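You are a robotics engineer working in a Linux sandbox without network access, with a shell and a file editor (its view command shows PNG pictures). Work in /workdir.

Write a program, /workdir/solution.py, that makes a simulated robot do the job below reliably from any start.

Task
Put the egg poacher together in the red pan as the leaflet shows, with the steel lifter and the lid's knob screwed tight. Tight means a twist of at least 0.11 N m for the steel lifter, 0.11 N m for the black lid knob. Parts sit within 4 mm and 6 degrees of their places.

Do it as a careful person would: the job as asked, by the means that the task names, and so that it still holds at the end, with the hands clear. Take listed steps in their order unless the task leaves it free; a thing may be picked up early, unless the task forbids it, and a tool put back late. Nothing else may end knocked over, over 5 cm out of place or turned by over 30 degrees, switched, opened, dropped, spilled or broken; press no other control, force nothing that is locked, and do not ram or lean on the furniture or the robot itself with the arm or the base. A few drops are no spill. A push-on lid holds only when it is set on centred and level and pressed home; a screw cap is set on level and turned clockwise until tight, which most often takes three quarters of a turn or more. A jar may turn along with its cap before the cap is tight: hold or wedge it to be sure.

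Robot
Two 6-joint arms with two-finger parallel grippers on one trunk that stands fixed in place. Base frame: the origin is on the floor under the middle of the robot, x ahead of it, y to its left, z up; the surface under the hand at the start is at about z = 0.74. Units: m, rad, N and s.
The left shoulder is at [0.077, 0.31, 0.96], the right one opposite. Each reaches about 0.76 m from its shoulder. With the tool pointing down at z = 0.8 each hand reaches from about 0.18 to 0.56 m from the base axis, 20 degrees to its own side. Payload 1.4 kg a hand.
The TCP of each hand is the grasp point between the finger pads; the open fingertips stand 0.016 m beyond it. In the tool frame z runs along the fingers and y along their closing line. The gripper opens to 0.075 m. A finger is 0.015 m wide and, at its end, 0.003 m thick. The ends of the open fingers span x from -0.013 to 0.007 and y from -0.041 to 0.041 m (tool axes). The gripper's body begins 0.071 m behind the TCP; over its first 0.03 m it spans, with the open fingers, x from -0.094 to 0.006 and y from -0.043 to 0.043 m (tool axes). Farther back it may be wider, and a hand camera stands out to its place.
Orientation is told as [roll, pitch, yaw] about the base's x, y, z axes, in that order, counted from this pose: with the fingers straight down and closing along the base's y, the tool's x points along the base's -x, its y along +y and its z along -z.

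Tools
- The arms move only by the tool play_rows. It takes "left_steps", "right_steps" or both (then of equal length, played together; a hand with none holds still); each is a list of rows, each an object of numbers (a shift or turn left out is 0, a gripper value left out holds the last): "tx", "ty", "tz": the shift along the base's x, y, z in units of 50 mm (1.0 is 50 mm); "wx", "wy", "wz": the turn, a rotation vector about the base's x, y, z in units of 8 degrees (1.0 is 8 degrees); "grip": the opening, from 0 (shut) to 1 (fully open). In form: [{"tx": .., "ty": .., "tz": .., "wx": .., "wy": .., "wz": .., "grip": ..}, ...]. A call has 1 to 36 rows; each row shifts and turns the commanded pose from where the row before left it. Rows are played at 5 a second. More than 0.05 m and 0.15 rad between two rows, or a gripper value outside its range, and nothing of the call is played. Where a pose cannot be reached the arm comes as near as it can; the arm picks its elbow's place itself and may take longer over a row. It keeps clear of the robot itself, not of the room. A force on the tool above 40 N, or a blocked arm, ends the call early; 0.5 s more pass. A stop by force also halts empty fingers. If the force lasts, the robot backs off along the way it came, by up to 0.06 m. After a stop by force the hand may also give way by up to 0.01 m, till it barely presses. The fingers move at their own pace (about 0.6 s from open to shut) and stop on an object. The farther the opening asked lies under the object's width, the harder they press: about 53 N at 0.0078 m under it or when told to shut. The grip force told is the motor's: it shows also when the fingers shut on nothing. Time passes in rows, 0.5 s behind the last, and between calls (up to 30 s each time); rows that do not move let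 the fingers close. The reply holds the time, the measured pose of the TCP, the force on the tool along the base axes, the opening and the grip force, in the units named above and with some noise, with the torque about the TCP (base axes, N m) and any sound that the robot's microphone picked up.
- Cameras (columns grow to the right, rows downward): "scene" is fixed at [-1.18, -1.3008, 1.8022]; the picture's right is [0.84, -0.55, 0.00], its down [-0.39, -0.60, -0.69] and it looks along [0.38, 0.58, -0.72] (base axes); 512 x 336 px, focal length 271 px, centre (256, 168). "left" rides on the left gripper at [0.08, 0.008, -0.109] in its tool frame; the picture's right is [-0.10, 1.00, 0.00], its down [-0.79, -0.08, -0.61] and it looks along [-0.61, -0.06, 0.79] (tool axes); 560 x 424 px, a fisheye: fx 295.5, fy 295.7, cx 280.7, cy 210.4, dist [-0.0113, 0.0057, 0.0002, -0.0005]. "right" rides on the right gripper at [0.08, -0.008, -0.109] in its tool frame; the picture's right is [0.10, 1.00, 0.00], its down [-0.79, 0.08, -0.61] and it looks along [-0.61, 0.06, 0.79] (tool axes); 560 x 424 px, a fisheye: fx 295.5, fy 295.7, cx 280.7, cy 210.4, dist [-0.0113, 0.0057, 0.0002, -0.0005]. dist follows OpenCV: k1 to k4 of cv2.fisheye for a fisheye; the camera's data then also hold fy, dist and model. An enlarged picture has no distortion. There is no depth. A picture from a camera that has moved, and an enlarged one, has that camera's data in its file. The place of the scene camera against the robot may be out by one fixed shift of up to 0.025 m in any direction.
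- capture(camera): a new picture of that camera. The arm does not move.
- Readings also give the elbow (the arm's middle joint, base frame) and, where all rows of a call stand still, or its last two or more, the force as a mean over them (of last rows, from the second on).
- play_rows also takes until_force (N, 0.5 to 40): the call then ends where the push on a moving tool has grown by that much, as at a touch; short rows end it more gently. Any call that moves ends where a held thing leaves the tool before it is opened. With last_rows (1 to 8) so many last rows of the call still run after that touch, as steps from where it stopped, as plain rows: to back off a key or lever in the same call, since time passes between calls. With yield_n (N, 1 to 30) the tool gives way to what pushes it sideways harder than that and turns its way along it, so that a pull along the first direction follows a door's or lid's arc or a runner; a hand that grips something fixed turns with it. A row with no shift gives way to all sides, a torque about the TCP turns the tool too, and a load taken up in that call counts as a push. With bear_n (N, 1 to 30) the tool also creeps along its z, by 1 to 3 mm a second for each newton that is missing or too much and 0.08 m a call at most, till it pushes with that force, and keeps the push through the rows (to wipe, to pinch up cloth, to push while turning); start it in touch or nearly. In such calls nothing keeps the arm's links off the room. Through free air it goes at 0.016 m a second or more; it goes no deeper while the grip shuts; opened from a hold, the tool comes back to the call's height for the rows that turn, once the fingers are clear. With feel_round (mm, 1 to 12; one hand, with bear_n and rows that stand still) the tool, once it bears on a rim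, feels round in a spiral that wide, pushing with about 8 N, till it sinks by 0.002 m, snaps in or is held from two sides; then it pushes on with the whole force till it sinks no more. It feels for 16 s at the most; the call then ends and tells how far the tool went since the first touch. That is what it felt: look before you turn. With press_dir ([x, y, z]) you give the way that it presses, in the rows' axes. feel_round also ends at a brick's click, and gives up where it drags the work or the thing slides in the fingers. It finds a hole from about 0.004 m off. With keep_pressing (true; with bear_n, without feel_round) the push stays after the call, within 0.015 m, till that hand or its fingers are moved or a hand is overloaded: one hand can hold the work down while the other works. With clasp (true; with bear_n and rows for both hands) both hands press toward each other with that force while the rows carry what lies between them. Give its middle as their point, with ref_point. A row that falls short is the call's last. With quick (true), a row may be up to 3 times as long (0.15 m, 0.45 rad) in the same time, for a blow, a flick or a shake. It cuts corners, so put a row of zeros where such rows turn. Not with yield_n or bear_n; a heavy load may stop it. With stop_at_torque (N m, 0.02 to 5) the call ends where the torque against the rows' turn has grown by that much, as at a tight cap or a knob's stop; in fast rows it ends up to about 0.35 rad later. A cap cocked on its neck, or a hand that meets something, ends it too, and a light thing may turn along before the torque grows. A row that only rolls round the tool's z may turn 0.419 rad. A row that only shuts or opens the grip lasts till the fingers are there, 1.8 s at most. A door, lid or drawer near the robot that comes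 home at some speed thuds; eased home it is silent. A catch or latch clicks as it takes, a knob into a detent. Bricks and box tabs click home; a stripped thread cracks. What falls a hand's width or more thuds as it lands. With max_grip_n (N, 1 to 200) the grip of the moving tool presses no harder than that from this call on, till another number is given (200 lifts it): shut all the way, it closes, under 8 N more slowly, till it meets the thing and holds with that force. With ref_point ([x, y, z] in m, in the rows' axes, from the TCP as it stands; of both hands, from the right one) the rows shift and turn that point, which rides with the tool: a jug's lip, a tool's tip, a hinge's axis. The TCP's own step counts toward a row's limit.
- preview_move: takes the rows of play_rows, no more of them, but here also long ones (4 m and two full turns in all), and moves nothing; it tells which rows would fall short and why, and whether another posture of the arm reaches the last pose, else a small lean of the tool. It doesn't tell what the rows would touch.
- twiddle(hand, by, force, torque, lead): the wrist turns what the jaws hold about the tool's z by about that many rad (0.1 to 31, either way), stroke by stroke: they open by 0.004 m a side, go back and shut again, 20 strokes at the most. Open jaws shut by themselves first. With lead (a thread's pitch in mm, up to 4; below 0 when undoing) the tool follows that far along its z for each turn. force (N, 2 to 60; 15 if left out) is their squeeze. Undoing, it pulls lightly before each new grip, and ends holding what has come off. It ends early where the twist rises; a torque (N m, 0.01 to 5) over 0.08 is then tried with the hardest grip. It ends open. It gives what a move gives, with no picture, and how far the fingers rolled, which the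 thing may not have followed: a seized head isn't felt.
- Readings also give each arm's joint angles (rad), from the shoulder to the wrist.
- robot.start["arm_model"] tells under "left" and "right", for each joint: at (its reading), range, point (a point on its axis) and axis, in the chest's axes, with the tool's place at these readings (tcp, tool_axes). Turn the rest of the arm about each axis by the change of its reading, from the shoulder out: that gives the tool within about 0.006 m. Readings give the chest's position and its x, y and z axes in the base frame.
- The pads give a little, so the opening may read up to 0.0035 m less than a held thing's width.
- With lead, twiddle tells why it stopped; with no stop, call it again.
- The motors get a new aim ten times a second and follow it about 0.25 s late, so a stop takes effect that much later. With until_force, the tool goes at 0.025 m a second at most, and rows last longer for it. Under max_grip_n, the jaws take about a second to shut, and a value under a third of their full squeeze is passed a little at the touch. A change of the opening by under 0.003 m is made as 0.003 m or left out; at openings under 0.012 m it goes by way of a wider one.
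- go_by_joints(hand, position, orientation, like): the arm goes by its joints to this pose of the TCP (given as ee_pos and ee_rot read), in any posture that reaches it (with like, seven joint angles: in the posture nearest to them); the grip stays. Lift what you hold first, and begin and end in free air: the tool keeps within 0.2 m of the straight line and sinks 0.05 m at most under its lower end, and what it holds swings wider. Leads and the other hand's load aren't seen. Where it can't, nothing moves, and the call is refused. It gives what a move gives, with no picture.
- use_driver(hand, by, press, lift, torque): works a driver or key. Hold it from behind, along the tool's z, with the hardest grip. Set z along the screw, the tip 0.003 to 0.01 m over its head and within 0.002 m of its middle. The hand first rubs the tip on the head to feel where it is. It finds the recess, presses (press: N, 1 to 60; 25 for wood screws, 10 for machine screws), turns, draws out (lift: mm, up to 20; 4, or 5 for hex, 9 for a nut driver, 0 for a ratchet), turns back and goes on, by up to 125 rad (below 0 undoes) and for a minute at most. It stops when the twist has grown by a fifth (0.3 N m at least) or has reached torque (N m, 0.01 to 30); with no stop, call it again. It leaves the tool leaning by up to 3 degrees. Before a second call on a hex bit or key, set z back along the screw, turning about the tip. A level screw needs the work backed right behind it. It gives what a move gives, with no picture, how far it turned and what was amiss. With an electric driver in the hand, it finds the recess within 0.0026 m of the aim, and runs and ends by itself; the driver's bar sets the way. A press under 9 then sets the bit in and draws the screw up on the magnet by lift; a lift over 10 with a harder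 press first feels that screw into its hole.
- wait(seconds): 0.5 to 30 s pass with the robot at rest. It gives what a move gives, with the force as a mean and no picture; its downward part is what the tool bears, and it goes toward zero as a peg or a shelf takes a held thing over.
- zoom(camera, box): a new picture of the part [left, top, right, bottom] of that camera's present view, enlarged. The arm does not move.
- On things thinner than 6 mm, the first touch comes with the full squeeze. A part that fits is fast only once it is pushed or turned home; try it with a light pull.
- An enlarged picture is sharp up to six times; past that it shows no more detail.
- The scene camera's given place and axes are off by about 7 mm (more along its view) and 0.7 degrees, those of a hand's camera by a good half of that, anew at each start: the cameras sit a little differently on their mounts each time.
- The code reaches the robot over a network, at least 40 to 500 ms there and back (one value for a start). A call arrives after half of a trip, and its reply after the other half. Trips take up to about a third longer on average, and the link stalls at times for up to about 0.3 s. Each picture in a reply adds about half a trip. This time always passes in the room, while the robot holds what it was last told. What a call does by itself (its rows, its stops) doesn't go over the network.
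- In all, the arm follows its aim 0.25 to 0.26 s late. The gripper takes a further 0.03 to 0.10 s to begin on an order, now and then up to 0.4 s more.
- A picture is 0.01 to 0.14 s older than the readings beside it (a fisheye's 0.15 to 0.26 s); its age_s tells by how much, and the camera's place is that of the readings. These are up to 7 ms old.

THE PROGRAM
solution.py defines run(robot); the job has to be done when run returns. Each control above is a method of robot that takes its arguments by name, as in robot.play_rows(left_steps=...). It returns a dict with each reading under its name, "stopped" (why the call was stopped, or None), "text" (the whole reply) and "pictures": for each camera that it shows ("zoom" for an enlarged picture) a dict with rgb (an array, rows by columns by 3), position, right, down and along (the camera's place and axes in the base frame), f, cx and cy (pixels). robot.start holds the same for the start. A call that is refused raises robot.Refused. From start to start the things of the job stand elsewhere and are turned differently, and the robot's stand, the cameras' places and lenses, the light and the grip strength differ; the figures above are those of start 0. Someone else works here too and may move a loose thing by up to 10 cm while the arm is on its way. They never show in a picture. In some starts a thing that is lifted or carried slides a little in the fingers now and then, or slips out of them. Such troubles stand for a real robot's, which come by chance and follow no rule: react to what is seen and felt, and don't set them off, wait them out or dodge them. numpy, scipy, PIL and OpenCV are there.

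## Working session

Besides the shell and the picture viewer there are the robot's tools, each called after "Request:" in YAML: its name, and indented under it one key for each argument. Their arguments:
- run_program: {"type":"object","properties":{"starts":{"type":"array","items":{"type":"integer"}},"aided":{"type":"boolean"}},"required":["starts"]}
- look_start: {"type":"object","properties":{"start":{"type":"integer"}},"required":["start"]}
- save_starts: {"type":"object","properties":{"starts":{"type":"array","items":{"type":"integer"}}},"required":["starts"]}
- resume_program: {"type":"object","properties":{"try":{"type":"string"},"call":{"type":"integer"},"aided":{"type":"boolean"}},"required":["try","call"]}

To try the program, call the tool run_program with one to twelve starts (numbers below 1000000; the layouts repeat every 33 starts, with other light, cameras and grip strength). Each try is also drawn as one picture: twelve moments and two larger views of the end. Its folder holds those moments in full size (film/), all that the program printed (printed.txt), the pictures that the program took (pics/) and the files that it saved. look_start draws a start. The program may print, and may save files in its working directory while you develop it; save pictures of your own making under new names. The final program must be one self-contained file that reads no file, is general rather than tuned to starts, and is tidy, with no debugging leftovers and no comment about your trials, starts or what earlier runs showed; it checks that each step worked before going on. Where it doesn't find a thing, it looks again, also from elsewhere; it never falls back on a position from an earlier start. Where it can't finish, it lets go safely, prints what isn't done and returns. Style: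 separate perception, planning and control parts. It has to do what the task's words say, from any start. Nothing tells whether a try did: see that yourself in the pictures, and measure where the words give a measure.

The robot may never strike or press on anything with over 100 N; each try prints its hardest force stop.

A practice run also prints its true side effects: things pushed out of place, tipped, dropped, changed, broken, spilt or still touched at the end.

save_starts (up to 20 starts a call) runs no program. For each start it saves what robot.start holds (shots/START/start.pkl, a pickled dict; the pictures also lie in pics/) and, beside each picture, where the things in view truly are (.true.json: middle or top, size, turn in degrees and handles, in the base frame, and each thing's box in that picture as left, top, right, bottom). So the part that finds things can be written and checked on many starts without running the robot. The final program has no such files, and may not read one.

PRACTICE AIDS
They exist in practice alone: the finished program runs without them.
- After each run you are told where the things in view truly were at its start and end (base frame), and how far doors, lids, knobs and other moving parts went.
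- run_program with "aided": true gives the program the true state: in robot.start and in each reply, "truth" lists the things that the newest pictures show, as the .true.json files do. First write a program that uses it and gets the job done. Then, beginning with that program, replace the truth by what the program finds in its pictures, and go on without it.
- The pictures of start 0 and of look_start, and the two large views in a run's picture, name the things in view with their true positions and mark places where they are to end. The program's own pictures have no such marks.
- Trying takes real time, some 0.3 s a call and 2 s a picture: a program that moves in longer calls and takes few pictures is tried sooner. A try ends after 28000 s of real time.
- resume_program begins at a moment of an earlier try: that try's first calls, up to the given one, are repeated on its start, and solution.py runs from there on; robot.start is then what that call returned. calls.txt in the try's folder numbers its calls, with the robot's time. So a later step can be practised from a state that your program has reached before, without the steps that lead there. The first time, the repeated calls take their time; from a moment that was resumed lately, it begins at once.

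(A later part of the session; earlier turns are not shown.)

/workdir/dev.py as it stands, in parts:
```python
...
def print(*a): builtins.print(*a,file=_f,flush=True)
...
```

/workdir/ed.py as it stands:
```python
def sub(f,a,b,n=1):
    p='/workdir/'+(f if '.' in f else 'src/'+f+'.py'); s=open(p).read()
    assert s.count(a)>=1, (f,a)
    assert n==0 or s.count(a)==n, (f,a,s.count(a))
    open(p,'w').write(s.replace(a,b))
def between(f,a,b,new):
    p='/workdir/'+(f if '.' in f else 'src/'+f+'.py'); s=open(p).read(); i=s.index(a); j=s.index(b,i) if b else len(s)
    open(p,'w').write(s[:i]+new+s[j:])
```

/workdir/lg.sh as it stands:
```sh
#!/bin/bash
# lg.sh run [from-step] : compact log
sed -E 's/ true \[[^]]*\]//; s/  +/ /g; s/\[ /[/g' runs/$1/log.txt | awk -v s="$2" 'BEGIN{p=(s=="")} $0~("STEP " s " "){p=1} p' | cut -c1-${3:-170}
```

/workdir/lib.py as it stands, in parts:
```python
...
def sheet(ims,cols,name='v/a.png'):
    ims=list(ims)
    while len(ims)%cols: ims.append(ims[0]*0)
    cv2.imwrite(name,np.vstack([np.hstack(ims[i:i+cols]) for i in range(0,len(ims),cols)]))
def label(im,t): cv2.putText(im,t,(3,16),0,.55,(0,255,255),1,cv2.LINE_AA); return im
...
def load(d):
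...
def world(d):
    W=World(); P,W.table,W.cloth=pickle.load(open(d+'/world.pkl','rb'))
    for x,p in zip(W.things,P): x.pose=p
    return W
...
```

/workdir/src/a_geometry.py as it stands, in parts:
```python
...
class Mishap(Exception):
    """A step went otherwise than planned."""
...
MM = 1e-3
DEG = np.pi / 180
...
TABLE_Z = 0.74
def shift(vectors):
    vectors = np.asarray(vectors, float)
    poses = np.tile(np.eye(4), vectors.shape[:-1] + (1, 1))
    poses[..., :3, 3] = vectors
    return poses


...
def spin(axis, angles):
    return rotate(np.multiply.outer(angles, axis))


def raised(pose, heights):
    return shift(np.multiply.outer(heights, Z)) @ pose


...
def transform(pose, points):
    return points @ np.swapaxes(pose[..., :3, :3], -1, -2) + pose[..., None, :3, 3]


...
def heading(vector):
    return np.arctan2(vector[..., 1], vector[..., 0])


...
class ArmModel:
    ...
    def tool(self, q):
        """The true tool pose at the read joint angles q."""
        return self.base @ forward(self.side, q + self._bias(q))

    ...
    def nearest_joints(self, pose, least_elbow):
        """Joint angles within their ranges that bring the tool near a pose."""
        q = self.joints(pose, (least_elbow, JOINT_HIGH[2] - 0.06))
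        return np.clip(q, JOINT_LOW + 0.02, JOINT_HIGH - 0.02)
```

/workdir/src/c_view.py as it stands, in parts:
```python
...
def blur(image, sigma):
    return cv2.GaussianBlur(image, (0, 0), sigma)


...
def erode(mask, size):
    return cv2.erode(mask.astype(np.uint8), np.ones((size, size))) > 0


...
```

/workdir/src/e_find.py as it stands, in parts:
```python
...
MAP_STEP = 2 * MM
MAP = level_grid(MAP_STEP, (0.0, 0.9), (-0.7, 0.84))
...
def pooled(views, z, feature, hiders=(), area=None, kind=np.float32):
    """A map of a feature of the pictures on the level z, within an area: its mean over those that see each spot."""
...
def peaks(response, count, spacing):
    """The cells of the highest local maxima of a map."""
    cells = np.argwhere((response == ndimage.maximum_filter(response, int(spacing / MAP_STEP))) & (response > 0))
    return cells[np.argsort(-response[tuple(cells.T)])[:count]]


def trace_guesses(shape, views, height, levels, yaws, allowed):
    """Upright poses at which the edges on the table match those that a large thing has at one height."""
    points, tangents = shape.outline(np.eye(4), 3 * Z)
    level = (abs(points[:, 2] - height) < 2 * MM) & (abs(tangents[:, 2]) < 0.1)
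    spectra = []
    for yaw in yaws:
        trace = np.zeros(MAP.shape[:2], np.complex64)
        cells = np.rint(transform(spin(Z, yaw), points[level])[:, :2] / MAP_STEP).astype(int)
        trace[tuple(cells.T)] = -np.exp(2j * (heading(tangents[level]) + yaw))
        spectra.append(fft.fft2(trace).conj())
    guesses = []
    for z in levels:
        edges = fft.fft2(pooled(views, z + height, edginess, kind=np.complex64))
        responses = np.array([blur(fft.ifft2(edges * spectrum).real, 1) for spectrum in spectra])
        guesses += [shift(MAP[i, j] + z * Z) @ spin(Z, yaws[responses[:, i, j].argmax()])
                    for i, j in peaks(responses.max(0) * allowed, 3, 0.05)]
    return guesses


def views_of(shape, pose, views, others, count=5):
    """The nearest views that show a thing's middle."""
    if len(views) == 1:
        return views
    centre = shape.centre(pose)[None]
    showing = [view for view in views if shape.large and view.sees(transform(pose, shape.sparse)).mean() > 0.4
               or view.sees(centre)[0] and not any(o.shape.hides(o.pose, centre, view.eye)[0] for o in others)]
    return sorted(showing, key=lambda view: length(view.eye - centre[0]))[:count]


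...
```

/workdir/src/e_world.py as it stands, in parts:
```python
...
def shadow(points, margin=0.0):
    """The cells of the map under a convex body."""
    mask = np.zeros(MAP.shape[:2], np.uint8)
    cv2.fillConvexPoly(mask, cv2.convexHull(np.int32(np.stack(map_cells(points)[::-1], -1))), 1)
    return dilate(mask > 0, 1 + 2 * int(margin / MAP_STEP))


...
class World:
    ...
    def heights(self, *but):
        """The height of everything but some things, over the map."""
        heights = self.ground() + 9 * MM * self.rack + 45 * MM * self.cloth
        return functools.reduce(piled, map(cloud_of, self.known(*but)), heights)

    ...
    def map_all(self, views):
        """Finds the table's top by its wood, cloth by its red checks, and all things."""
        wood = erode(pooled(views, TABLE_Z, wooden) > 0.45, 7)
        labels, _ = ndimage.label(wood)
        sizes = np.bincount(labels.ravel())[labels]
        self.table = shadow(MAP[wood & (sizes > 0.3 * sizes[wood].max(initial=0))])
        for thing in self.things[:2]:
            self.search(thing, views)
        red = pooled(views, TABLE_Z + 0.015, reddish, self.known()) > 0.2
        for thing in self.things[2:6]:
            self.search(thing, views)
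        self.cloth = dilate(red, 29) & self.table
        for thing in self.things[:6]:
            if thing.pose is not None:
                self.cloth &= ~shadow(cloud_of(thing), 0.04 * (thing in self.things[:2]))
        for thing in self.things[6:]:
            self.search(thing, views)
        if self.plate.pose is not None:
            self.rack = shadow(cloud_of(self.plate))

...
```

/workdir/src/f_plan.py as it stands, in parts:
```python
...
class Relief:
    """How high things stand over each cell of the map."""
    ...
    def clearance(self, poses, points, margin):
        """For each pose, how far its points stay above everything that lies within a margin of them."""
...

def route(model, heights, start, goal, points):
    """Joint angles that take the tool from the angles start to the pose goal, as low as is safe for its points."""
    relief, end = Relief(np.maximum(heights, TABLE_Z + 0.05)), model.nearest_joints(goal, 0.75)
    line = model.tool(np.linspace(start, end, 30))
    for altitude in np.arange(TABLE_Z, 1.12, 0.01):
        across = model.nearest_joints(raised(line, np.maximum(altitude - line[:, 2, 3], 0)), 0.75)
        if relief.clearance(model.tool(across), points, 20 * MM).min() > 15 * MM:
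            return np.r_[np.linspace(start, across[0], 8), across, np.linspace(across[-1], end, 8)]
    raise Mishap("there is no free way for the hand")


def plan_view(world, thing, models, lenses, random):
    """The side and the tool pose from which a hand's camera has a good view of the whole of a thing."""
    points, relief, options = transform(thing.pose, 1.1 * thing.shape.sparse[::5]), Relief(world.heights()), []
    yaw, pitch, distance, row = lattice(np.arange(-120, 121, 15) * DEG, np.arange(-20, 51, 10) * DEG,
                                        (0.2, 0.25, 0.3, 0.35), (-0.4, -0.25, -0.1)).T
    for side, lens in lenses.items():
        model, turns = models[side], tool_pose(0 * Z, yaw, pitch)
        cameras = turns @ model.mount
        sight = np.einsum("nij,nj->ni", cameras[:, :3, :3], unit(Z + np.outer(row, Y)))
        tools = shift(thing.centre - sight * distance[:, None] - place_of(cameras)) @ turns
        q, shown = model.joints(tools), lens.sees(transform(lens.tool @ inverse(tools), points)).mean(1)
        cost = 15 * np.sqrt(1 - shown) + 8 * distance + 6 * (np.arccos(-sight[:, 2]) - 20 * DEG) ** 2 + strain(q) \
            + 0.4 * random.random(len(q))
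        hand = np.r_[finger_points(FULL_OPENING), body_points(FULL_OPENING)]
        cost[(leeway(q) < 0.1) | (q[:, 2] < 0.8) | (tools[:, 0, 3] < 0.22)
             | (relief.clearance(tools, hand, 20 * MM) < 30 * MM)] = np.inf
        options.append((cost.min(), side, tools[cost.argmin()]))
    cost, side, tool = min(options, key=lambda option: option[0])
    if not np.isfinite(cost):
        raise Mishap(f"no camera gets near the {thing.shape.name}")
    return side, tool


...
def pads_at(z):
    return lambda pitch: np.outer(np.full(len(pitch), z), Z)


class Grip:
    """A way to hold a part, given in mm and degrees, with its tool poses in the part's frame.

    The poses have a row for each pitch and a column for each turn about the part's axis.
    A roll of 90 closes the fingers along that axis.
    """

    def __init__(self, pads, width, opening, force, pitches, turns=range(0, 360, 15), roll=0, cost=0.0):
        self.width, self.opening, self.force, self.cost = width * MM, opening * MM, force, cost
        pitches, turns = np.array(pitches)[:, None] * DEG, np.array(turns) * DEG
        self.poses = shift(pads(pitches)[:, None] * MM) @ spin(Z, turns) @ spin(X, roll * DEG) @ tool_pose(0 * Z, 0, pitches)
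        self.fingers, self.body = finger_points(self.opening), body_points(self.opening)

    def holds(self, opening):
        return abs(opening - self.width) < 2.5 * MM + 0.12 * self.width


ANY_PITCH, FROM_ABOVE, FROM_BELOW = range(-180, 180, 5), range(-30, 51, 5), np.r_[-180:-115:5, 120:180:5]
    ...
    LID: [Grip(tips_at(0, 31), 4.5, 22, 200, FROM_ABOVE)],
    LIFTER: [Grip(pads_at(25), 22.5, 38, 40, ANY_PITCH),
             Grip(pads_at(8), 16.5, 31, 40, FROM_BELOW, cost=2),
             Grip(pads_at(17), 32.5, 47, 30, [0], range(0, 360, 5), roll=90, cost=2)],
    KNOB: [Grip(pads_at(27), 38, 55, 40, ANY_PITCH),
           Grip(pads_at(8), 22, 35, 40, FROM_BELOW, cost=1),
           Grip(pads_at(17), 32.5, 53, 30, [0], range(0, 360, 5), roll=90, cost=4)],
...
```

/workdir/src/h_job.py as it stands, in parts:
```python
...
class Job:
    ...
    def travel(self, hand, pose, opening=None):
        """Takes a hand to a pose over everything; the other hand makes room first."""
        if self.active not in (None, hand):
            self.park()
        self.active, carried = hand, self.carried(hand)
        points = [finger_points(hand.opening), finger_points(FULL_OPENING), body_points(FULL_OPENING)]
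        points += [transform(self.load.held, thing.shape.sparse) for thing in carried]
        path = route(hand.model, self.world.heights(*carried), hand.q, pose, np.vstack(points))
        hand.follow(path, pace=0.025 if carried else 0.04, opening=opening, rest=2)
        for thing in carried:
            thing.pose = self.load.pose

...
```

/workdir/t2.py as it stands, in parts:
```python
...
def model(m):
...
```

View /workdir/v/a.png

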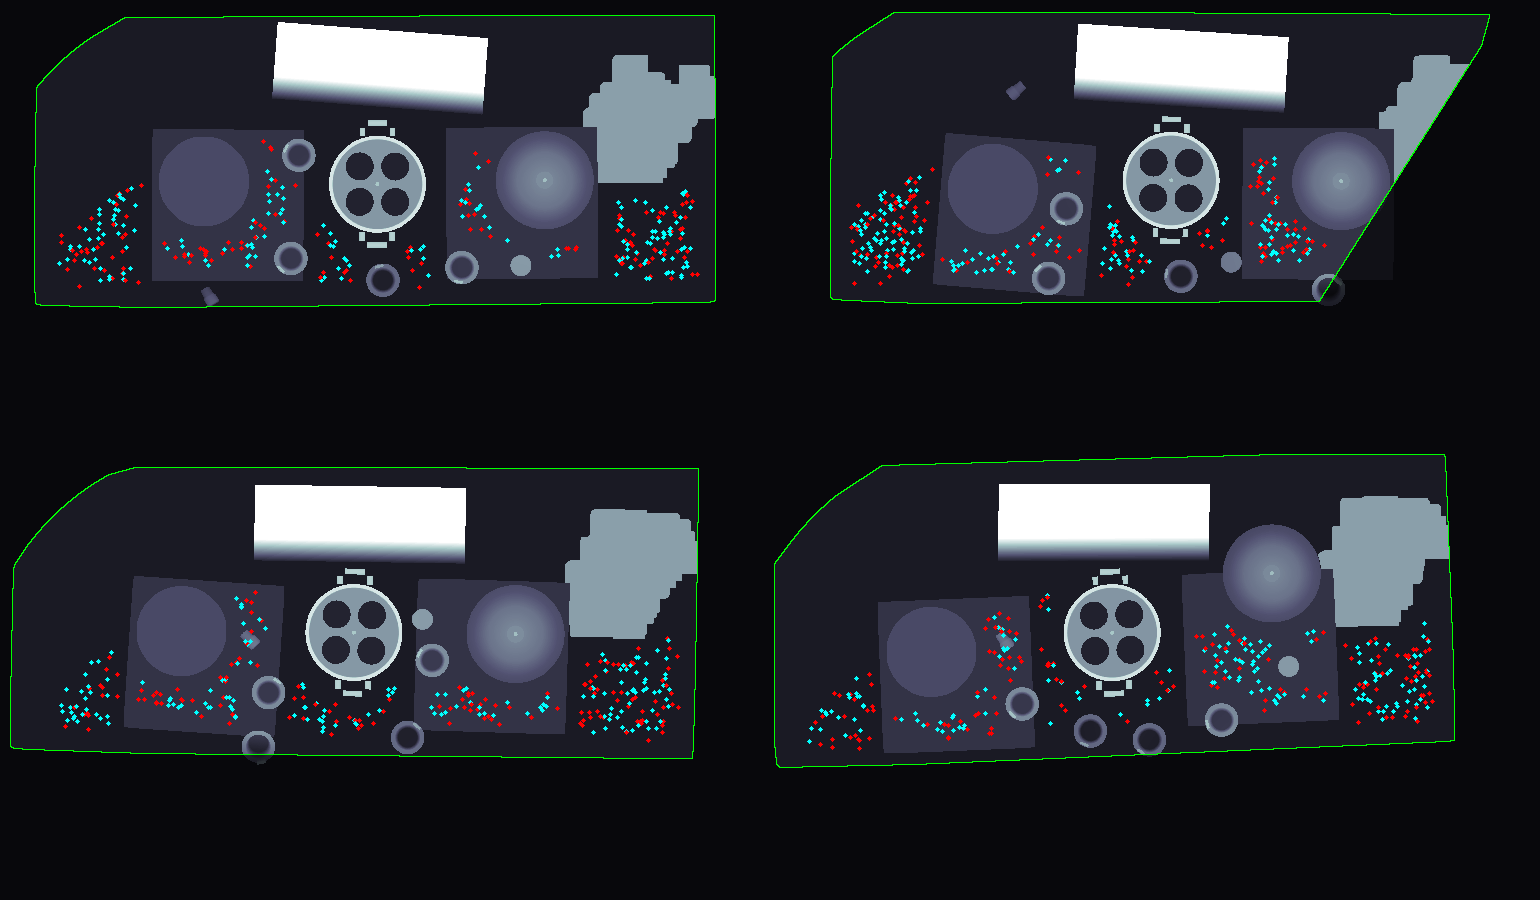

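```bash
cd /workdir; for r in runs/02[89]* runs/03*; do awk -v r=$r '/PICK/{name=$4 " " $5; t=$NF; tl=$(NF-2)} /picked/{g=$3" "$5; if (name ~ /steel|lid knob/) print r, name, tl, g} /left the tool/&&/STOPPED/{print r, "   SLIP", name, tl, g, $6,$7} /held (steel|lid knob).*LOOSE/{print r,"   slid",$0}' $r/log.txt | cut -c1-120; done > /tmp/p.txt; grep -v -e SLIP -e slid /tmp/p.txt | awk '{t=substr($4,2)+0; k=$2" "$3" "(t<30?"up":t>150?"down":"lying")" "$5; n[k]++} END{for(k in n) print k,n[k]}' | sort; grep -e SLIP -e slid /tmp/p.txt
```

```text
lid knob down grip1 3
lid knob lying grip0 6
lid knob up grip0 40
steel lifter down grip1 1
steel lifter lying grip0 62
steel lifter lying grip1 1
steel lifter lying grip2 3
steel lifter up grip0 41
runs/028_start1    SLIP cup plate t0 grip0 21 row 5
runs/028_start4    slid     #38 held steel lifter s0.86 LOOSE 0.68 moved [  0.   -8.6  -4.7 -16.2  -0.7  -0.2] y-95.1 t1
runs/028_start7    SLIP steel lifter t93 grip0 -45 row 18
runs/030_start13    slid     #40 held steel lifter s0.65 LOOSE 0.39 moved [ 3.6  3.  -1.4  0.9  0.7 11. ] y-13.8 t90.6 t
runs/030_start6    SLIP steel lifter t93 grip0 -91 row 6
runs/031_start6    SLIP steel lifter t90 grip0 55 row 13
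runs/032_start17    SLIP cup [0.456, t0 grip0 40 row 6
runs/032_start21    SLIP cup [0.364, t16 grip0 30 row 6
runs/032_start28    SLIP cup plate t0 grip0 15 row 10
runs/033_start16    SLIP cup [0.382, t0 grip0 -20 row 7
runs/033_start22    SLIP steel lifter t90 grip0 54 row 25
runs/033_start22    SLIP steel lifter t1 grip0 14 row 14
runs/033_start22    SLIP steel lifter t1 grip0 14 row 7
runs/033_start22    SLIP steel lifter t0 grip0 14 row 4
runs/033_start22    SLIP steel lifter t0 grip0 14 row 7
runs/033_start23    slid     #196 held lid knob s0.56 LOOSE 0.09 moved [ 19.8  15.9   7.8  25.  -41.6   9.9] y107.8 t48.
runs/033_start26    SLIP steel lifter t0 grip0 15 row 11
runs/033_start26    SLIP cup [0.316, t2 grip0 -10 row 7
runs/033_start26    SLIP cup [0.273, t18 grip0 -10 row 15
runs/033_start26    SLIP cup [0.396, t1 grip0 35 row 9
runs/033_start27    SLIP steel lifter t81 grip0 -70 row 12
runs/034_start27    slid     #58 held steel lifter s0.69 LOOSE 0.17 moved [-1.7 -1.7  1.5  3.9 -1.6 -6.2] y-179.1 t84.3 
runs/034_start27    SLIP steel lifter t90 grip0 54 row 5
runs/034_start27    SLIP cup [0.378, t0 grip0 31 row 7
runs/035_start29    SLIP steel lifter t81 grip0 -48 row 21
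runs/035_start29    SLIP steel lifter t80 grip0 45 row 14
runs/035_start31    slid     #42 held steel lifter s0.69 LOOSE 0.45 moved [ -4.9  -4.    0.2  -0.1  -0.  -11.6] y-157.5 
runs/035_start31    SLIP steel lifter t91 grip2 119 row 6
runs/035_start31    slid     #72 held steel lifter s0.66 LOOSE 0.53 moved [ -4.4  -2.6   0.4  -0.8  -0.7 -10.5] y-146.1 awk: fatal: cannot open file `runs/029_start30/log.txt' for reading: No such file or directory
```

```bash
cd /workdir; ./lg.sh 033_start22 2 130 | grep -E "STEP|PICK|picked|placing|STOPPED|search|held|TEXT" | head -70; grep -n "left the tool" runs/033_start22/calls.txt | head; sed -n 130,140p runs/033_start22/calls.txt | cut -c1-200
```

```text
[96 167s] STEP 2 set the steel lifter on its stud m0 cpu 90 mem 545
[96 167s] PICK steel lifter [0.48, 0.248, 0.761] y60 t88 cost 33.1
 #40 held steel lifter s0.70 moved [0.1 0.2 -0.5 0.1 -0.2 -0.1] y161.3 t91.9 y103 t92 err [-1. -6.6 1.2]
 picked left grip0 pitch 90 w 0.0227 F [0.4 0. -1.7] q [-0.06 0.94 1.16 1.08 -0.01 -0.45]
 placing stop [0.401, 0.553, 0.752] tilt 90 q [0.8 0.86 1.48 0.79 -0.04 -1.29]
 #42 held steel lifter s0.72 moved [0.9 0.4 0. 0. 0. 0. ] y-150.6 t90.0 y-150 t90 err [2.6 -2.7 2.2]
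[143 228s] PICK steel lifter [0.392, 0.568, 0.752] y-150 t90 cost 16.7
 #47 held steel lifter s0.74 moved [2.2 0.1 2.5 0.5 0.3 0.3] y-140.8 t90.3 y-155 t91 err [3.2 -3. 1.9]
 picked left grip0 pitch 54 w 0.0224 F [1. 0.3 -1.1] q [1. 1.17 1.04 1.27 0.5 -1. ]
 placing stop [0.426, 0.616, 0.74] tilt 0 q [0.74 0.66 2.2 -0.68 0.02 0.07]
[178 272s] STOPPED stopped in row 25 (left hand): the held thing left the tool; the commanded pose is now the measured one
Mishap: stopped in row 25 (left hand): the held thing left the tool; the commanded pose is now the measured one.
[178 272s] STEP 3 set the steel lifter on its stud m1 cpu 96 mem 545
 search steel lifter s0.65 [0.424, 0.619, 0.756] y-154 t2 7 cpu 126
[226 384s] PICK steel lifter [0.423, 0.618, 0.758] y-154 t1 cost 0.3
 #77 held steel lifter s0.63 moved [0.5 -0.2 1.1 1.7 0.4 -0.1] y-153.9 t2.5 y-151 t2 err [2.1 -3. 3.1]
 picked left grip0 pitch 14 w 0.0227 F [0.3 0.3 -0.3] q [0.71 0.89 1.24 0.78 -0.07 -0.03]
 placing goal [0.415, 0.028, 0.789] tilt 0 q [-0.64 0.71 1.46 0.71 -0. -0.06]
[254 421s] STOPPED stopped in row 14 (left hand): the held thing left the tool; the commanded pose is now the measured one
Mishap: stopped in row 14 (left hand): the held thing left the tool; the commanded pose is now the measured one.
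[254 421s] STEP 4 set the steel lifter on its stud m2 cpu 132 mem 545
 search steel lifter s0.52 [0.516, 0.432, 0.767] y-0 t6 7 cpu 163
[302 532s] PICK steel lifter [0.518, 0.432, 0.768] y-0 t1 cost 0.6
[332 570s] STOPPED stopped in row 7 (left hand): the held thing left the tool; the commanded pose is now the measured one
Mishap: stopped in row 7 (left hand): the held thing left the tool; the commanded pose is now the measured one.
[332 570s] STEP 5 set the steel lifter on its stud m3 cpu 168 mem 545
 search steel lifter s0.54 [0.495, 0.437, 0.77] y-97 t57 7 cpu 197
[380 678s] PICK steel lifter [0.498, 0.433, 0.763] y-118 t81 cost 48.3
 #136 held steel lifter s0.64 moved [2.8 3.3 0.1 1. -1.1 7.5] y-110.5 t80.8 y-113 t81 err [1. -6.1 1.9]
 picked left grip2 pitch 115 w 0.0336 F [0.7 0.4 -0.8] q [0.33 1.15 0.77 1.36 -0.18 -1.17]
 placing stop [0.303, 0.521, 0.752] tilt 90 q [0.77 0.59 1.96 0.5 -0.04 0.2 ]
 #138 held steel lifter s0.57 moved [0.2 1. -2.7 0.6 0.4 1.8] y-149.1 t89.3 y-148 t89 err [1.5 -3.3 1.4]
[435 748s] PICK steel lifter [0.294, 0.536, 0.752] y-149 t90 cost 21.1
 #143 held steel lifter s0.73 moved [1.9 0. 0.3 -0. 0. 0.8] y-146.3 t91.3 y-142 t92 err [3.1 -2.9 2.2]
 picked left grip0 pitch 55 w 0.0227 F [1. -0.4 -1.1] q [1.17 0.9 1.58 1.07 0.45 -0.84]
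 placing stop [0.436, 0.602, 0.74] tilt 0 q [0.74 0.66 2.22 -0.7 0.17 0.18]
 #145 held steel lifter s0.79 moved [0.8 1. 0.2 0.4 -0.8 -0. ] y59.0 t0.7 y44 t0 err [4.4 -4.9 0.6]
[485 812s] PICK steel lifter [0.436, 0.602, 0.757] y59 t0 cost 4.9
 #150 held steel lifter s0.67 moved [1.9 -0.4 0.2 0.6 -0.2 0. ] y59.5 t0.8 y45 t1 err [2.1 -2.5 2.6]
 picked left grip0 pitch 14 w 0.0224 F [-0.2 -0.7 -0.7] q [0.68 0.89 1.23 0.81 -0.17 -0.48]
 placing goal [0.416, 0.027, 0.787] tilt 0 q [-0.65 0.72 1.45 0.72 -0.03 -0.06]
[511 844s] STOPPED stopped in row 4 (left hand): the held thing left the tool; the commanded pose is now the measured one
Mishap: stopped in row 4 (left hand): the held thing left the tool; the commanded pose is now the measured one.
[511 844s] STEP 6 set the steel lifter on its stud m4 cpu 208 mem 545
 search steel lifter s0.61 [0.419, 0.607, 0.751] y-43 t78 7 cpu 235
[573 981s] STEP 7 set the steel lifter on its stud m5 cpu 245 mem 545
 search steel lifter s0.64 [0.408, 0.674, 0.753] y74 t93 7 cpu 271
[621 1087s] PICK steel lifter [0.403, 0.677, 0.754] y69 t81 cost 34.3
 #210 held steel lifter s0.69 moved [0. -1.3 -0.1 -0.4 0.2 0. ] y68.8 t81.6 y-14 t82 err [3.1 -2.4 3.5]
 picked left grip0 pitch 95 w 0.0224 F [0.8 -0.3 -0.1] q [0.93 0.98 1.14 0.72 0.15 -0.25]
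 placing stop [0.229, 0.547, 0.752] tilt 90 q [0.85 0.53 2.07 0.46 0.02 0.8 ]
 #212 held steel lifter s0.67 moved [-0.5 0.8 -0.5 0. -0.8 -0.3] y89.7 t89.1 y-84 t89 err [1.5 -2.4 1.8]
[672 1150s] PICK steel lifter [0.246, 0.548, 0.752] y94 t90 cost 22.8
 #217 held steel lifter s0.79 moved [-0.5 -0.1 -0.3 0. -0.1 0.3] y98.2 t91.4 y-88 t91 err [1.1 -1.9 2.1]
 picked left grip0 pitch 55 w 0.0227 F [-0.4 0.5 -0.8] q [0.66 1.03 1.34 1.33 -0.39 0.51]
 placing stop [0.38, 0.666, 0.74] tilt 0 q [0.84 0.66 2.21 -0.71 -0.08 -0. ]
 #219 held steel lifter s0.79 moved [0.5 0.5 -0.3 0.1 0. 0. ] y66.0 t0.3 y13 t1 err [1.8 -2.3 0.6]
[713 1203s] PICK steel lifter [0.38, 0.666, 0.757] y66 t0 cost 3.5
 #224 held steel lifter s0.66 moved [0.9 -0. 0.1 0.5 0.3 -0. ] y66.1 t1.2 y13 t1 err [3.4 -2.8 2.8]
 picked left grip0 pitch 14 w 0.0224 F [0.1 0.2 -0.5] q [0.84 0.92 1.16 0.88 -0.23 -0.71]
 placing goal [0.412, 0.029, 0.79] tilt 0 q [-0.65 0.69 1.48 0.7 -0.03 -0.06]
[741 1240s] STOPPED stopped in row 7 (left hand): the held thing left the tool; the commanded pose is now the measured one
 TEXT ['heard: thud']
Mishap: stopped in row 7 (left hand): the held thing left the tool; the commanded pose is now the measured one.
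[741 1240s] STEP 8 set the steel lifter on its stud m6 cpu 280 mem 545
 search steel lifter s0.63 [0.408, 0.638, 0.756] y-103 t14 7 cpu 306
[789 1348s] PICK steel lifter [0.405, 0.636, 0.759] y-103 t1 cost 4.2
 #254 held steel lifter s0.60 moved [-1. -0.8 0.4 -0.1 0.2 0. ] y-103.0 t1.6 y31 t1 err [3.1 -3.8 2.7]
 picked left grip0 pitch 15 w 0.0224 F [0.6 -0.6 -0.5] q [0.76 0.88 1.24 0.77 -0.07 -0.04]
 placing goal [0.415, 0.027, 0.787] tilt 0 q [-0.65 0.7 1.48 0.69 -0.03 -0.07]
130 212.4 s play_rows
131 213.4 s play_rows
132 214.4 s play_rows
133 215.4 s play_rows
134 216.4 s play_rows
135 217.4 s play_rows
136 218.8 s play_rows
137 219.8 s play_rows
138 220.8 s play_rows
139 222.3 s play_rows
140 223.3 s play_rows
```

```bash
cd /workdir; export OMP_NUM_THREADS=1 OPENBLAS_NUM_THREADS=1; cat > t48.py <<'E'
from lib import *
import os
out={}
for d in sorted(glob.glob('runs/03[0235]_*')+glob.glob('runs/028_*')):
    if not os.path.exists(d+'/log.pkl'): continue
    try: V,models,L=load(d)
    except Exception as e: print(d,e); continue
    if len(V)<20: continue
    V=V[:20]
    S=[e['state'] for e in L if e['tag']=='state']
    if not S: continue
    out[d]=(pooled(V,TABLE_Z,wooden).astype(np.float16),S[0]['poses'])
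pickle.dump(out,open('/tmp/wood.pkl','wb')); print(len(out))
E
time python3 t48.py
cat > t49.py <<'E'
from lib import *
out=pickle.load(open('/tmp/wood.pkl','rb')); ims=[]
for d,(w,P) in out.items():
    wood=erode(w.astype(np.float32)>0.45,7); labels,_=ndimage.label(wood); sizes=np.bincount(labels.ravel())[labels]
    big=wood&(sizes>0.3*sizes[wood].max()); table=shadow(MAP[big])
    im=np.zeros(wood.shape+(3,),np.uint8); im[wood]=(0,0,255); im[big]=(150,150,150); im[table&~erode(table,7)]=(0,255,0)
    ims.append(label(cv2.resize(np.ascontiguousarray(im[::-1,::-1]),None,fx=.33,fy=.33,interpolation=cv2.INTER_AREA),d[-11:]))
sheet(ims,6)
E
python3 t49.py
```

```text
40
real	0m52.940s
user	0m52.098s
sys	0m2.260s
```

View /workdir/v/a.png

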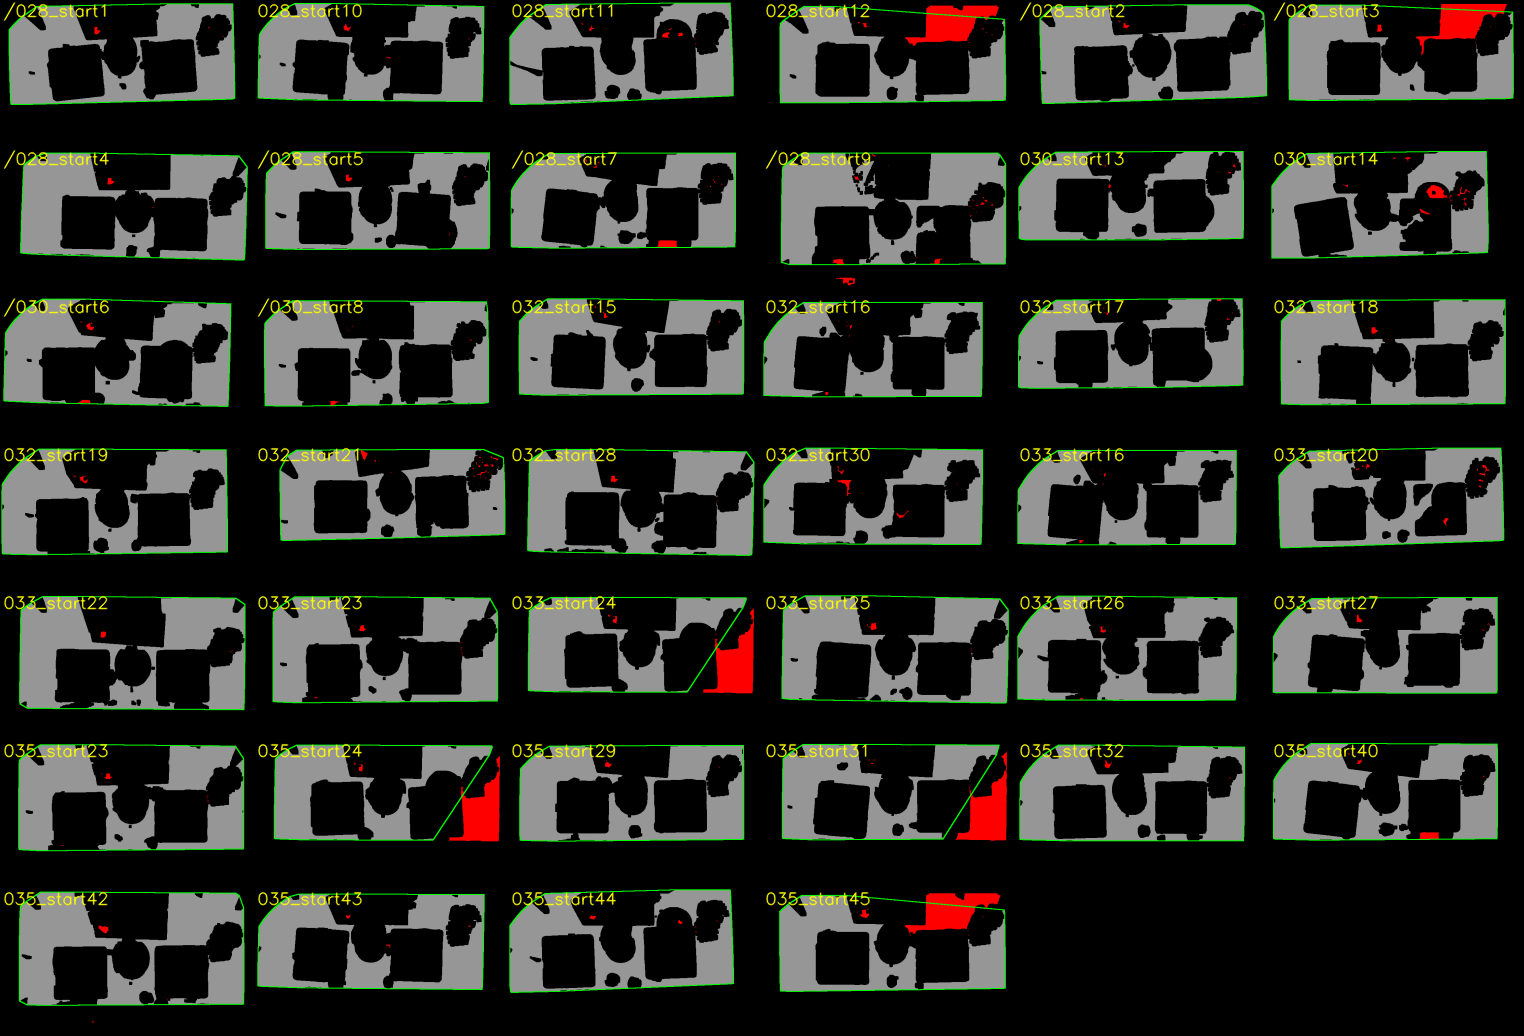

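```bash
cd /workdir; rm -rf src_old7; cp -r src src_old7; cat > /tmp/e1.py <<'E'
from ed import *
sub('e_world',"self.table = shadow(MAP[wood & (sizes > 0.3 * sizes[wood].max(initial=0))])","self.table = shadow(MAP[wood & (sizes * MAP_STEP ** 2 > 0.012)])")
between('e_find',"    spectra = []\n","def views_of",'''    guesses = []
    for z in levels:
        edges = fft.fft2(pooled(views, z + height, edginess, kind=np.complex64))
        best, best_yaw = np.zeros((2, *MAP.shape[:2]), np.float32)
        for yaw in yaws:
            trace = np.zeros(MAP.shape[:2], np.complex64)
            cells = np.rint(transform(spin(Z, yaw), points[level])[:, :2] / MAP_STEP).astype(int)
            trace[tuple(cells.T)] = -np.exp(2j * (heading(tangents[level]) + yaw))
            response = blur(fft.ifft2(edges * fft.fft2(trace).conj()).real, 1)
            best_yaw[response > best] = yaw
            best = np.maximum(best, response)
        guesses += [shift(MAP[i, j] + z * Z) @ spin(Z, best_yaw[i, j]) for i, j in peaks(best * allowed, 3, 0.05)]
    return guesses


''')
between('f_plan',"def route(","def plan_view",'''def route(model, heights, start, goal, points):
    """Joint angles that take the tool from the angles start to the pose goal, as low as is safe for its points.

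    The way rises only as the things below it do, and has a single summit.
    """
    relief, end = Relief(heights), model.nearest_joints(goal, 0.75)
    line = model.tool(np.linspace(start, end, 40))
    altitudes = line[:, 2, 3].copy()
    for _ in range(30):
        across = model.nearest_joints(raised(line, altitudes - line[:, 2, 3]), 0.75)
        lacking = np.maximum(16 * MM - relief.clearance(model.tool(across), points, 20 * MM), 0)
        if lacking.max() < 1 * MM:
            return np.r_[np.linspace(start, across[0], 8), across, np.linspace(across[-1], end, 8)]
        needed = np.minimum(altitudes + ndimage.maximum_filter1d(lacking, 5), 1.12)
        altitudes = np.minimum(np.maximum.accumulate(needed), np.maximum.accumulate(needed[::-1])[::-1])
    raise Mishap("there is no free way for the hand")


''')
sub('h_job','''        path = route(hand.model, self.world.heights(*carried), hand.q, pose, np.vstack(points))
''','''        heights = np.maximum(self.world.heights(*carried), TABLE_Z + 0.05 * (not carried))
        path = route(hand.model, heights, hand.q, pose, np.vstack(points))
''')
sub('h_job','''"""Takes a hand to a pose over everything; the other hand makes room first."""''','''"""Takes a hand to a pose over everything, and a load no higher than need be; the other hand makes room."""''')
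sub('f_plan','''class Grip:''','''def pads_past(z):
    """The pads' place, for each pitch, that takes a head at z deep between the fingers, upright or lying."""
    def pads(pitch):
        depth = np.interp(abs(pitch), np.array([40, 45, 60, 90, 120]) * DEG, (9, 0, 0, 3, 0))
        return z * Z + depth * (np.sin(pitch) * X - np.cos(pitch) * Z)
    return pads


class Grip:''')
sub('f_plan',"Grip(pads_at(25), 22.5, 38, 40, ANY_PITCH)","Grip(pads_past(25), 22.5, 38, 200, ANY_PITCH)")
sub('f_plan',"Grip(pads_at(8), 16.5, 31, 40,","Grip(pads_at(8), 16.5, 31, 200,")
sub('f_plan',"Grip(pads_at(17), 32.5, 47, 30,","Grip(pads_at(17), 32.5, 47, 200,")
sub('f_plan',"Grip(pads_at(27), 38, 55, 40, ANY_PITCH)","Grip(pads_past(27), 38, 55, 200, ANY_PITCH)")
sub('f_plan',"Grip(pads_at(8), 22, 35, 40,","Grip(pads_at(8), 22, 35, 200,")
E
PYTHONPATH=. python3 /tmp/e1.py; cat t18.py; for r in runs/03[235]*; do awk '/PICK steel/{p=1} /PICK (cup|glass|lid)/{p=0} p&&/PICK/{printf "%s%s%s ",$6,$7,$(NF-2)} p&&/picked/{printf "%s/%s ",$3,$5} p&&/placing/{printf "-> %s%s%s t%s | ",$2,$3,$4,$7} END{print ""}' $r/log.txt | cut -c1-260; done
```

```text
from lib import *
def synth(n,rnd):
    T=true_things(n); W=World(); by={}
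    for t in T: by.setdefault(t['name'],[]).append(t)
    def put(x,t,yaw=None):
        lean=t['tilt']*DEG; yaw=t['yaw']*DEG if yaw is None else yaw
        turn=spin(Z,rnd.uniform(0,7))@spin(Y,lean)@spin(Z,rnd.uniform(0,7)) if lean else spin(Z,yaw)
        x.pose=shift(t['centre'])@turn@shift(-x.shape.middle)
    t=by['red poacher pan'][0]; put(W.pan,t,(t['yaw']+90)*DEG); px=t['centre'][0]
    put(W.plate,by['cup plate'][0]); put(W.lid,dict(by['glass lid'][0],tilt=0)); put(W.knob,by['black lid knob'][0]); put(W.lifter,by['steel lifter'][0])
    for c,t in zip(W.cups,by['poaching cup']): put(c,t)
    for b,k in zip(W.boards,('grey draining board','cream draining board')):
        t=by.get(k,[dict(centre=place_of(W.pan.pose)+[-0.045,0.3 if 'grey' in k else -0.3,0],yaw=0)])[0]; b.pose=shift(np.r_[t['centre'][:2],0.74])@spin(Z,t['yaw']*DEG)
    t=by.get('leaflet',[dict(centre=[px+.24,W.pan.pose[1,3],0],yaw=-90)])[0]
    W.leaflet.pose=shift(np.r_[t['centre'][:2],0.74])@spin(Z,(t['yaw']+90)*DEG)@shift((-0.085,0,0))
    W.table=(MAP[...,0]>W.boards[0].pose[0,3]-0.19)&(abs(MAP[...,1]-W.pan.pose[1,3])<0.65)
    W.rack=shadow(cloud_of(W.plate)); W.cloth=(MAP[...,1]<W.pan.pose[1,3]-0.46)&(MAP[...,0]>px)&~shadow(cloud_of(W.lid),0.02)
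    g=Relief(W.ground())
    for x in [W.lifter,W.knob]+W.cups:
        x.pose=raised(x.pose,max(0,-g.clearance(x.pose[None],x.shape.cloud,0)[0]))
    return W
models={s:ArmModel(s,MOUNT[s]) for s in SIDES}
def pinfo(side,T):
    q=models[side].joints(T); return 'e%.1f'%q[2]
def bring(W,x,goals,P=None):
    out=''
    for hop in range(5):
        P=P or Planner(W,x,goals,models,np.random.default_rng(hop))
        c,side,grip,g=P.grasp()
        if not np.isfinite(c): return out+' FAIL',None
        place,T=P.placing(side,grip,inverse(g))
        pts=np.vstack([grip.fingers,grip.body,transform(inverse(g),x.shape.sparse)])
        try: r=route(models[side],W.heights(x),models[side].joints(backed_off(x.pose@g,HOVER)),raised(T,place.hover),pts); top=models[side].tool(r)[:,2,3].max()
        except Mishap: top=9
        out+='%s%d%s:%d%s '%(side[0],GRIPS[x.shape].index(grip),'f'*(place.fall>0),c,'' if top<0.94 else '^%.2f'%top)
        x.pose=spun_like(x.shape,place.pose,T@inverse(g))
        if place in goals: return out,place
    return out+' LOOP',None
def screw(W,x):
    try: side,st=plan_strokes(W,x,models); return '[%s%d p%d]'%(side[0],5*len(st)-5,round(180-tilt(st[0])/DEG))
    except Mishap: return '[NOSCREW]'
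if __name__=='__main__':
  for n in map(int,sys.argv[1:]):
    t0=time.time(); W=synth(n,np.random.default_rng(n)); o='%d: '%n
    def do(x,P=None):
        P=P or Planner(W,x,seats(W,x),models,np.random.default_rng(0)); pre=''
        h=next((p for p in (W.lid,W.lifter,W.plate) if p in W.assembly),None)
        if h and (overhung(x,W.pan.pose) or not np.isfinite(P.grasp()[0])):
            c,side,g,step=plan_slide(P,h,np.zeros(3)); pre='SLIDE %s %.0f %s '%(side,c,step)
            if side: W.move(h,shift(step)@h.pose); P=Planner(W,x,P.goals,models,np.random.default_rng(0))
        s,pl=bring(W,x,P.goals,P); s=pre+s
        if pl: W.mount(x,pl.pose)
        return s
    o+='P '+do(W.plate)+'| S '+do(W.lifter)+screw(W,W.lifter); cups=list(W.cups)
    while cups:
        goals=awkward_first(W,cups[0],models)
        P=[Planner(W,c,goals,models,np.random.default_rng(0)) for c in cups]; k=np.argmin([p.grasp()[0] for p,c in zip(P,cups)])
        o+='| c '+do(cups.pop(k),P[k])
    o+='| L '+do(W.lid)+'| K '+do(W.knob)+screw(W,W.knob)
    print(o,round(time.time()-t0),flush=True)
[0.633,0.33,t91 grip0/-37 -> stop[0.38,0.378, t0 | [0.38,0.378,t0 grip0/25 -> goal[0.546,0.089, t0 | 

[0.419,0.522,t91 grip0/-36 -> stop[0.398,0.246, t0 | [0.398,0.246,t0 [0.398,0.243,t1 grip0/24 -> goal[0.566,0.124, t0 | 
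[0.316,0.384,t82 grip0/-45 -> stop[0.296,0.592, t0 | [0.296,0.592,t0 grip0/14 -> goal[0.466,0.082, t0 | 
[0.538,0.322,t91 grip0/95 -> stop[0.301,0.511, t90 | [0.29,0.524,t90 grip0/56 -> stop[0.276,0.694, t0 | [0.276,0.694,t0 grip0/15 -> goal[0.478,0.144, t0 | 
[0.408,0.26,t92 grip0/-39 -> stop[0.398,-0.528, t0 | [0.398,-0.528,t0 grip0/29 -> goal[0.561,-0.026, t0 | 
[0.362,0.313,t87 grip0/90 -> stop[0.312,0.496, t90 | [0.308,0.512,t90 grip0/55 -> stop[0.364,0.624, t0 | [0.364,0.624,t0 grip0/19 -> goal[0.479,0.033, t0 | 
[0.632,0.388,t90 grip0/-81 -> stop[0.396,0.567, t90 | [0.38,0.562,t90 grip0/-40 -> stop[0.38,0.388, t0 | [0.38,0.388,t0 grip0/15 -> goal[0.537,0.186, t0 | 
[0.67,0.463,t81 grip0/-34 -> stop[0.358,0.472, t0 | [0.358,0.472,t0 grip0/15 -> goal[0.525,0.192, t0 | 
[0.603,0.305,t91 grip0/-45 -> stop[0.36,0.47, t0 | [0.36,0.47,t0 grip0/20 -> goal[0.534,0.104, t0 | 
[0.48,0.248,t88 grip0/90 -> stop[0.401,0.553, t90 | [0.392,0.568,t90 grip0/54 -> stop[0.426,0.616, t0 | [0.423,0.618,t1 grip0/14 -> goal[0.415,0.028, t0 | [0.518,0.432,t1 [0.498,0.433,t81 grip2/115 -> stop[0.303,0.521, t90 | [0.294,0.536,t90 grip0/55 -> stop[0
[0.308,0.12,t80 grip0/-35 -> stop[0.316,-0.474, t0 | [0.316,-0.474,t0 grip0/24 -> goal[0.477,0.04, t0 | 
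[0.549,0.21,t92 grip0/-46 -> stop[0.356,0.414, t0 | [0.356,0.414,t0 grip0/25 -> goal[0.531,0.041, t0 | 
[0.292,0.043,t81 grip0/-75 -> stop[0.539,0.213, t90 | [0.522,0.214,t90 grip0/-40 -> stop[0.324,0.164, t0 | [0.324,0.164,t0 grip0/15 -> goal[0.479,0.031, t0 | 
[0.254,0.461,t79 grip0/55 -> stop[0.322,0.67, t0 | [0.322,0.67,t0 grip0/15 -> goal[0.486,0.185, t0 | [0.38,0.599,t180 [0.324,0.594,t180 grip1/-125 -> stop[0.338,0.481, t90 | [0.338,0.464,t90 grip0/-50 -> stop[0.328,0.598, t0 | [0.328,0.598,t0 grip0/14 -> goal[
[0.634,0.259,t81 grip0/-70 -> stop[0.419,0.675, t90 | [0.665,0.321,t81 [0.665,0.321,t81 [0.663,0.323,t81 [0.665,0.322,t81 [0.665,0.323,t81 [0.665,0.325,t81 [0.665,0.323,t81 
[0.308,0.12,t80 grip0/-34 -> stop[0.37,-0.482, t0 | [0.37,-0.482,t0 grip0/24 -> goal[0.477,0.04, t0 | 
[0.548,0.211,t92 grip0/-45 -> stop[0.394,0.434, t0 | [0.394,0.434,t0 grip0/25 -> goal[0.531,0.042, t0 | 
[0.306,0.42,t81 grip0/-48 -> stop[0.384,0.498, t0 | [0.365,0.519,t80 grip0/45 -> stop[0.462,0.604, t0 | 
[0.718,0.346,t91 grip2/119 -> stop[0.44,0.526, t90 | [0.723,0.319,t91 grip2/-165 -> stop[0.438,0.548, t90 | [0.428,0.562,t90 grip0/55 -> stop[0.574,0.244, t0 | [0.574,0.244,t0 grip0/25 -> goal[0.537,0.035, t0 | 
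[0.476,0.298,t91 grip0/-50 -> stop[0.358,0.546, t0 | [0.358,0.546,t0 grip0/19 -> goal[0.532,0.136, t0 | 
[0.322,0.346,t91 grip0/-45 -> stop[0.38,0.38, t0 | [0.38,0.38,t0 grip0/20 -> goal[0.54,0.139, t0 | 
[0.501,0.177,t81 grip0/-85 -> stop[0.494,0.24, t90 | [0.478,0.246,t90 grip0/-40 -> stop[0.344,0.554, t0 | [0.344,0.554,t0 grip0/14 -> goal[0.433,0.039, t0 | 
[0.52,0.339,t88 grip0/-45 -> stop[0.39,0.51, t0 | [0.39,0.51,t0 grip0/20 -> goal[0.534,0.131, t0 | 
[0.517,0.37,t91 grip0/-50 -> stop[0.36,0.58, t0 | [0.36,0.58,t0 grip0/14 -> goal[0.534,0.155, t0 | 
[0.481,0.225,t91 grip0/-91 -> stop[0.476,0.516, t90 | [0.464,0.528,t90 grip0/55 -> stop[0.588,0.226, t0 | [0.588,0.226,t0 grip0/25 -> goal[0.522,0.048, t0 | 
```

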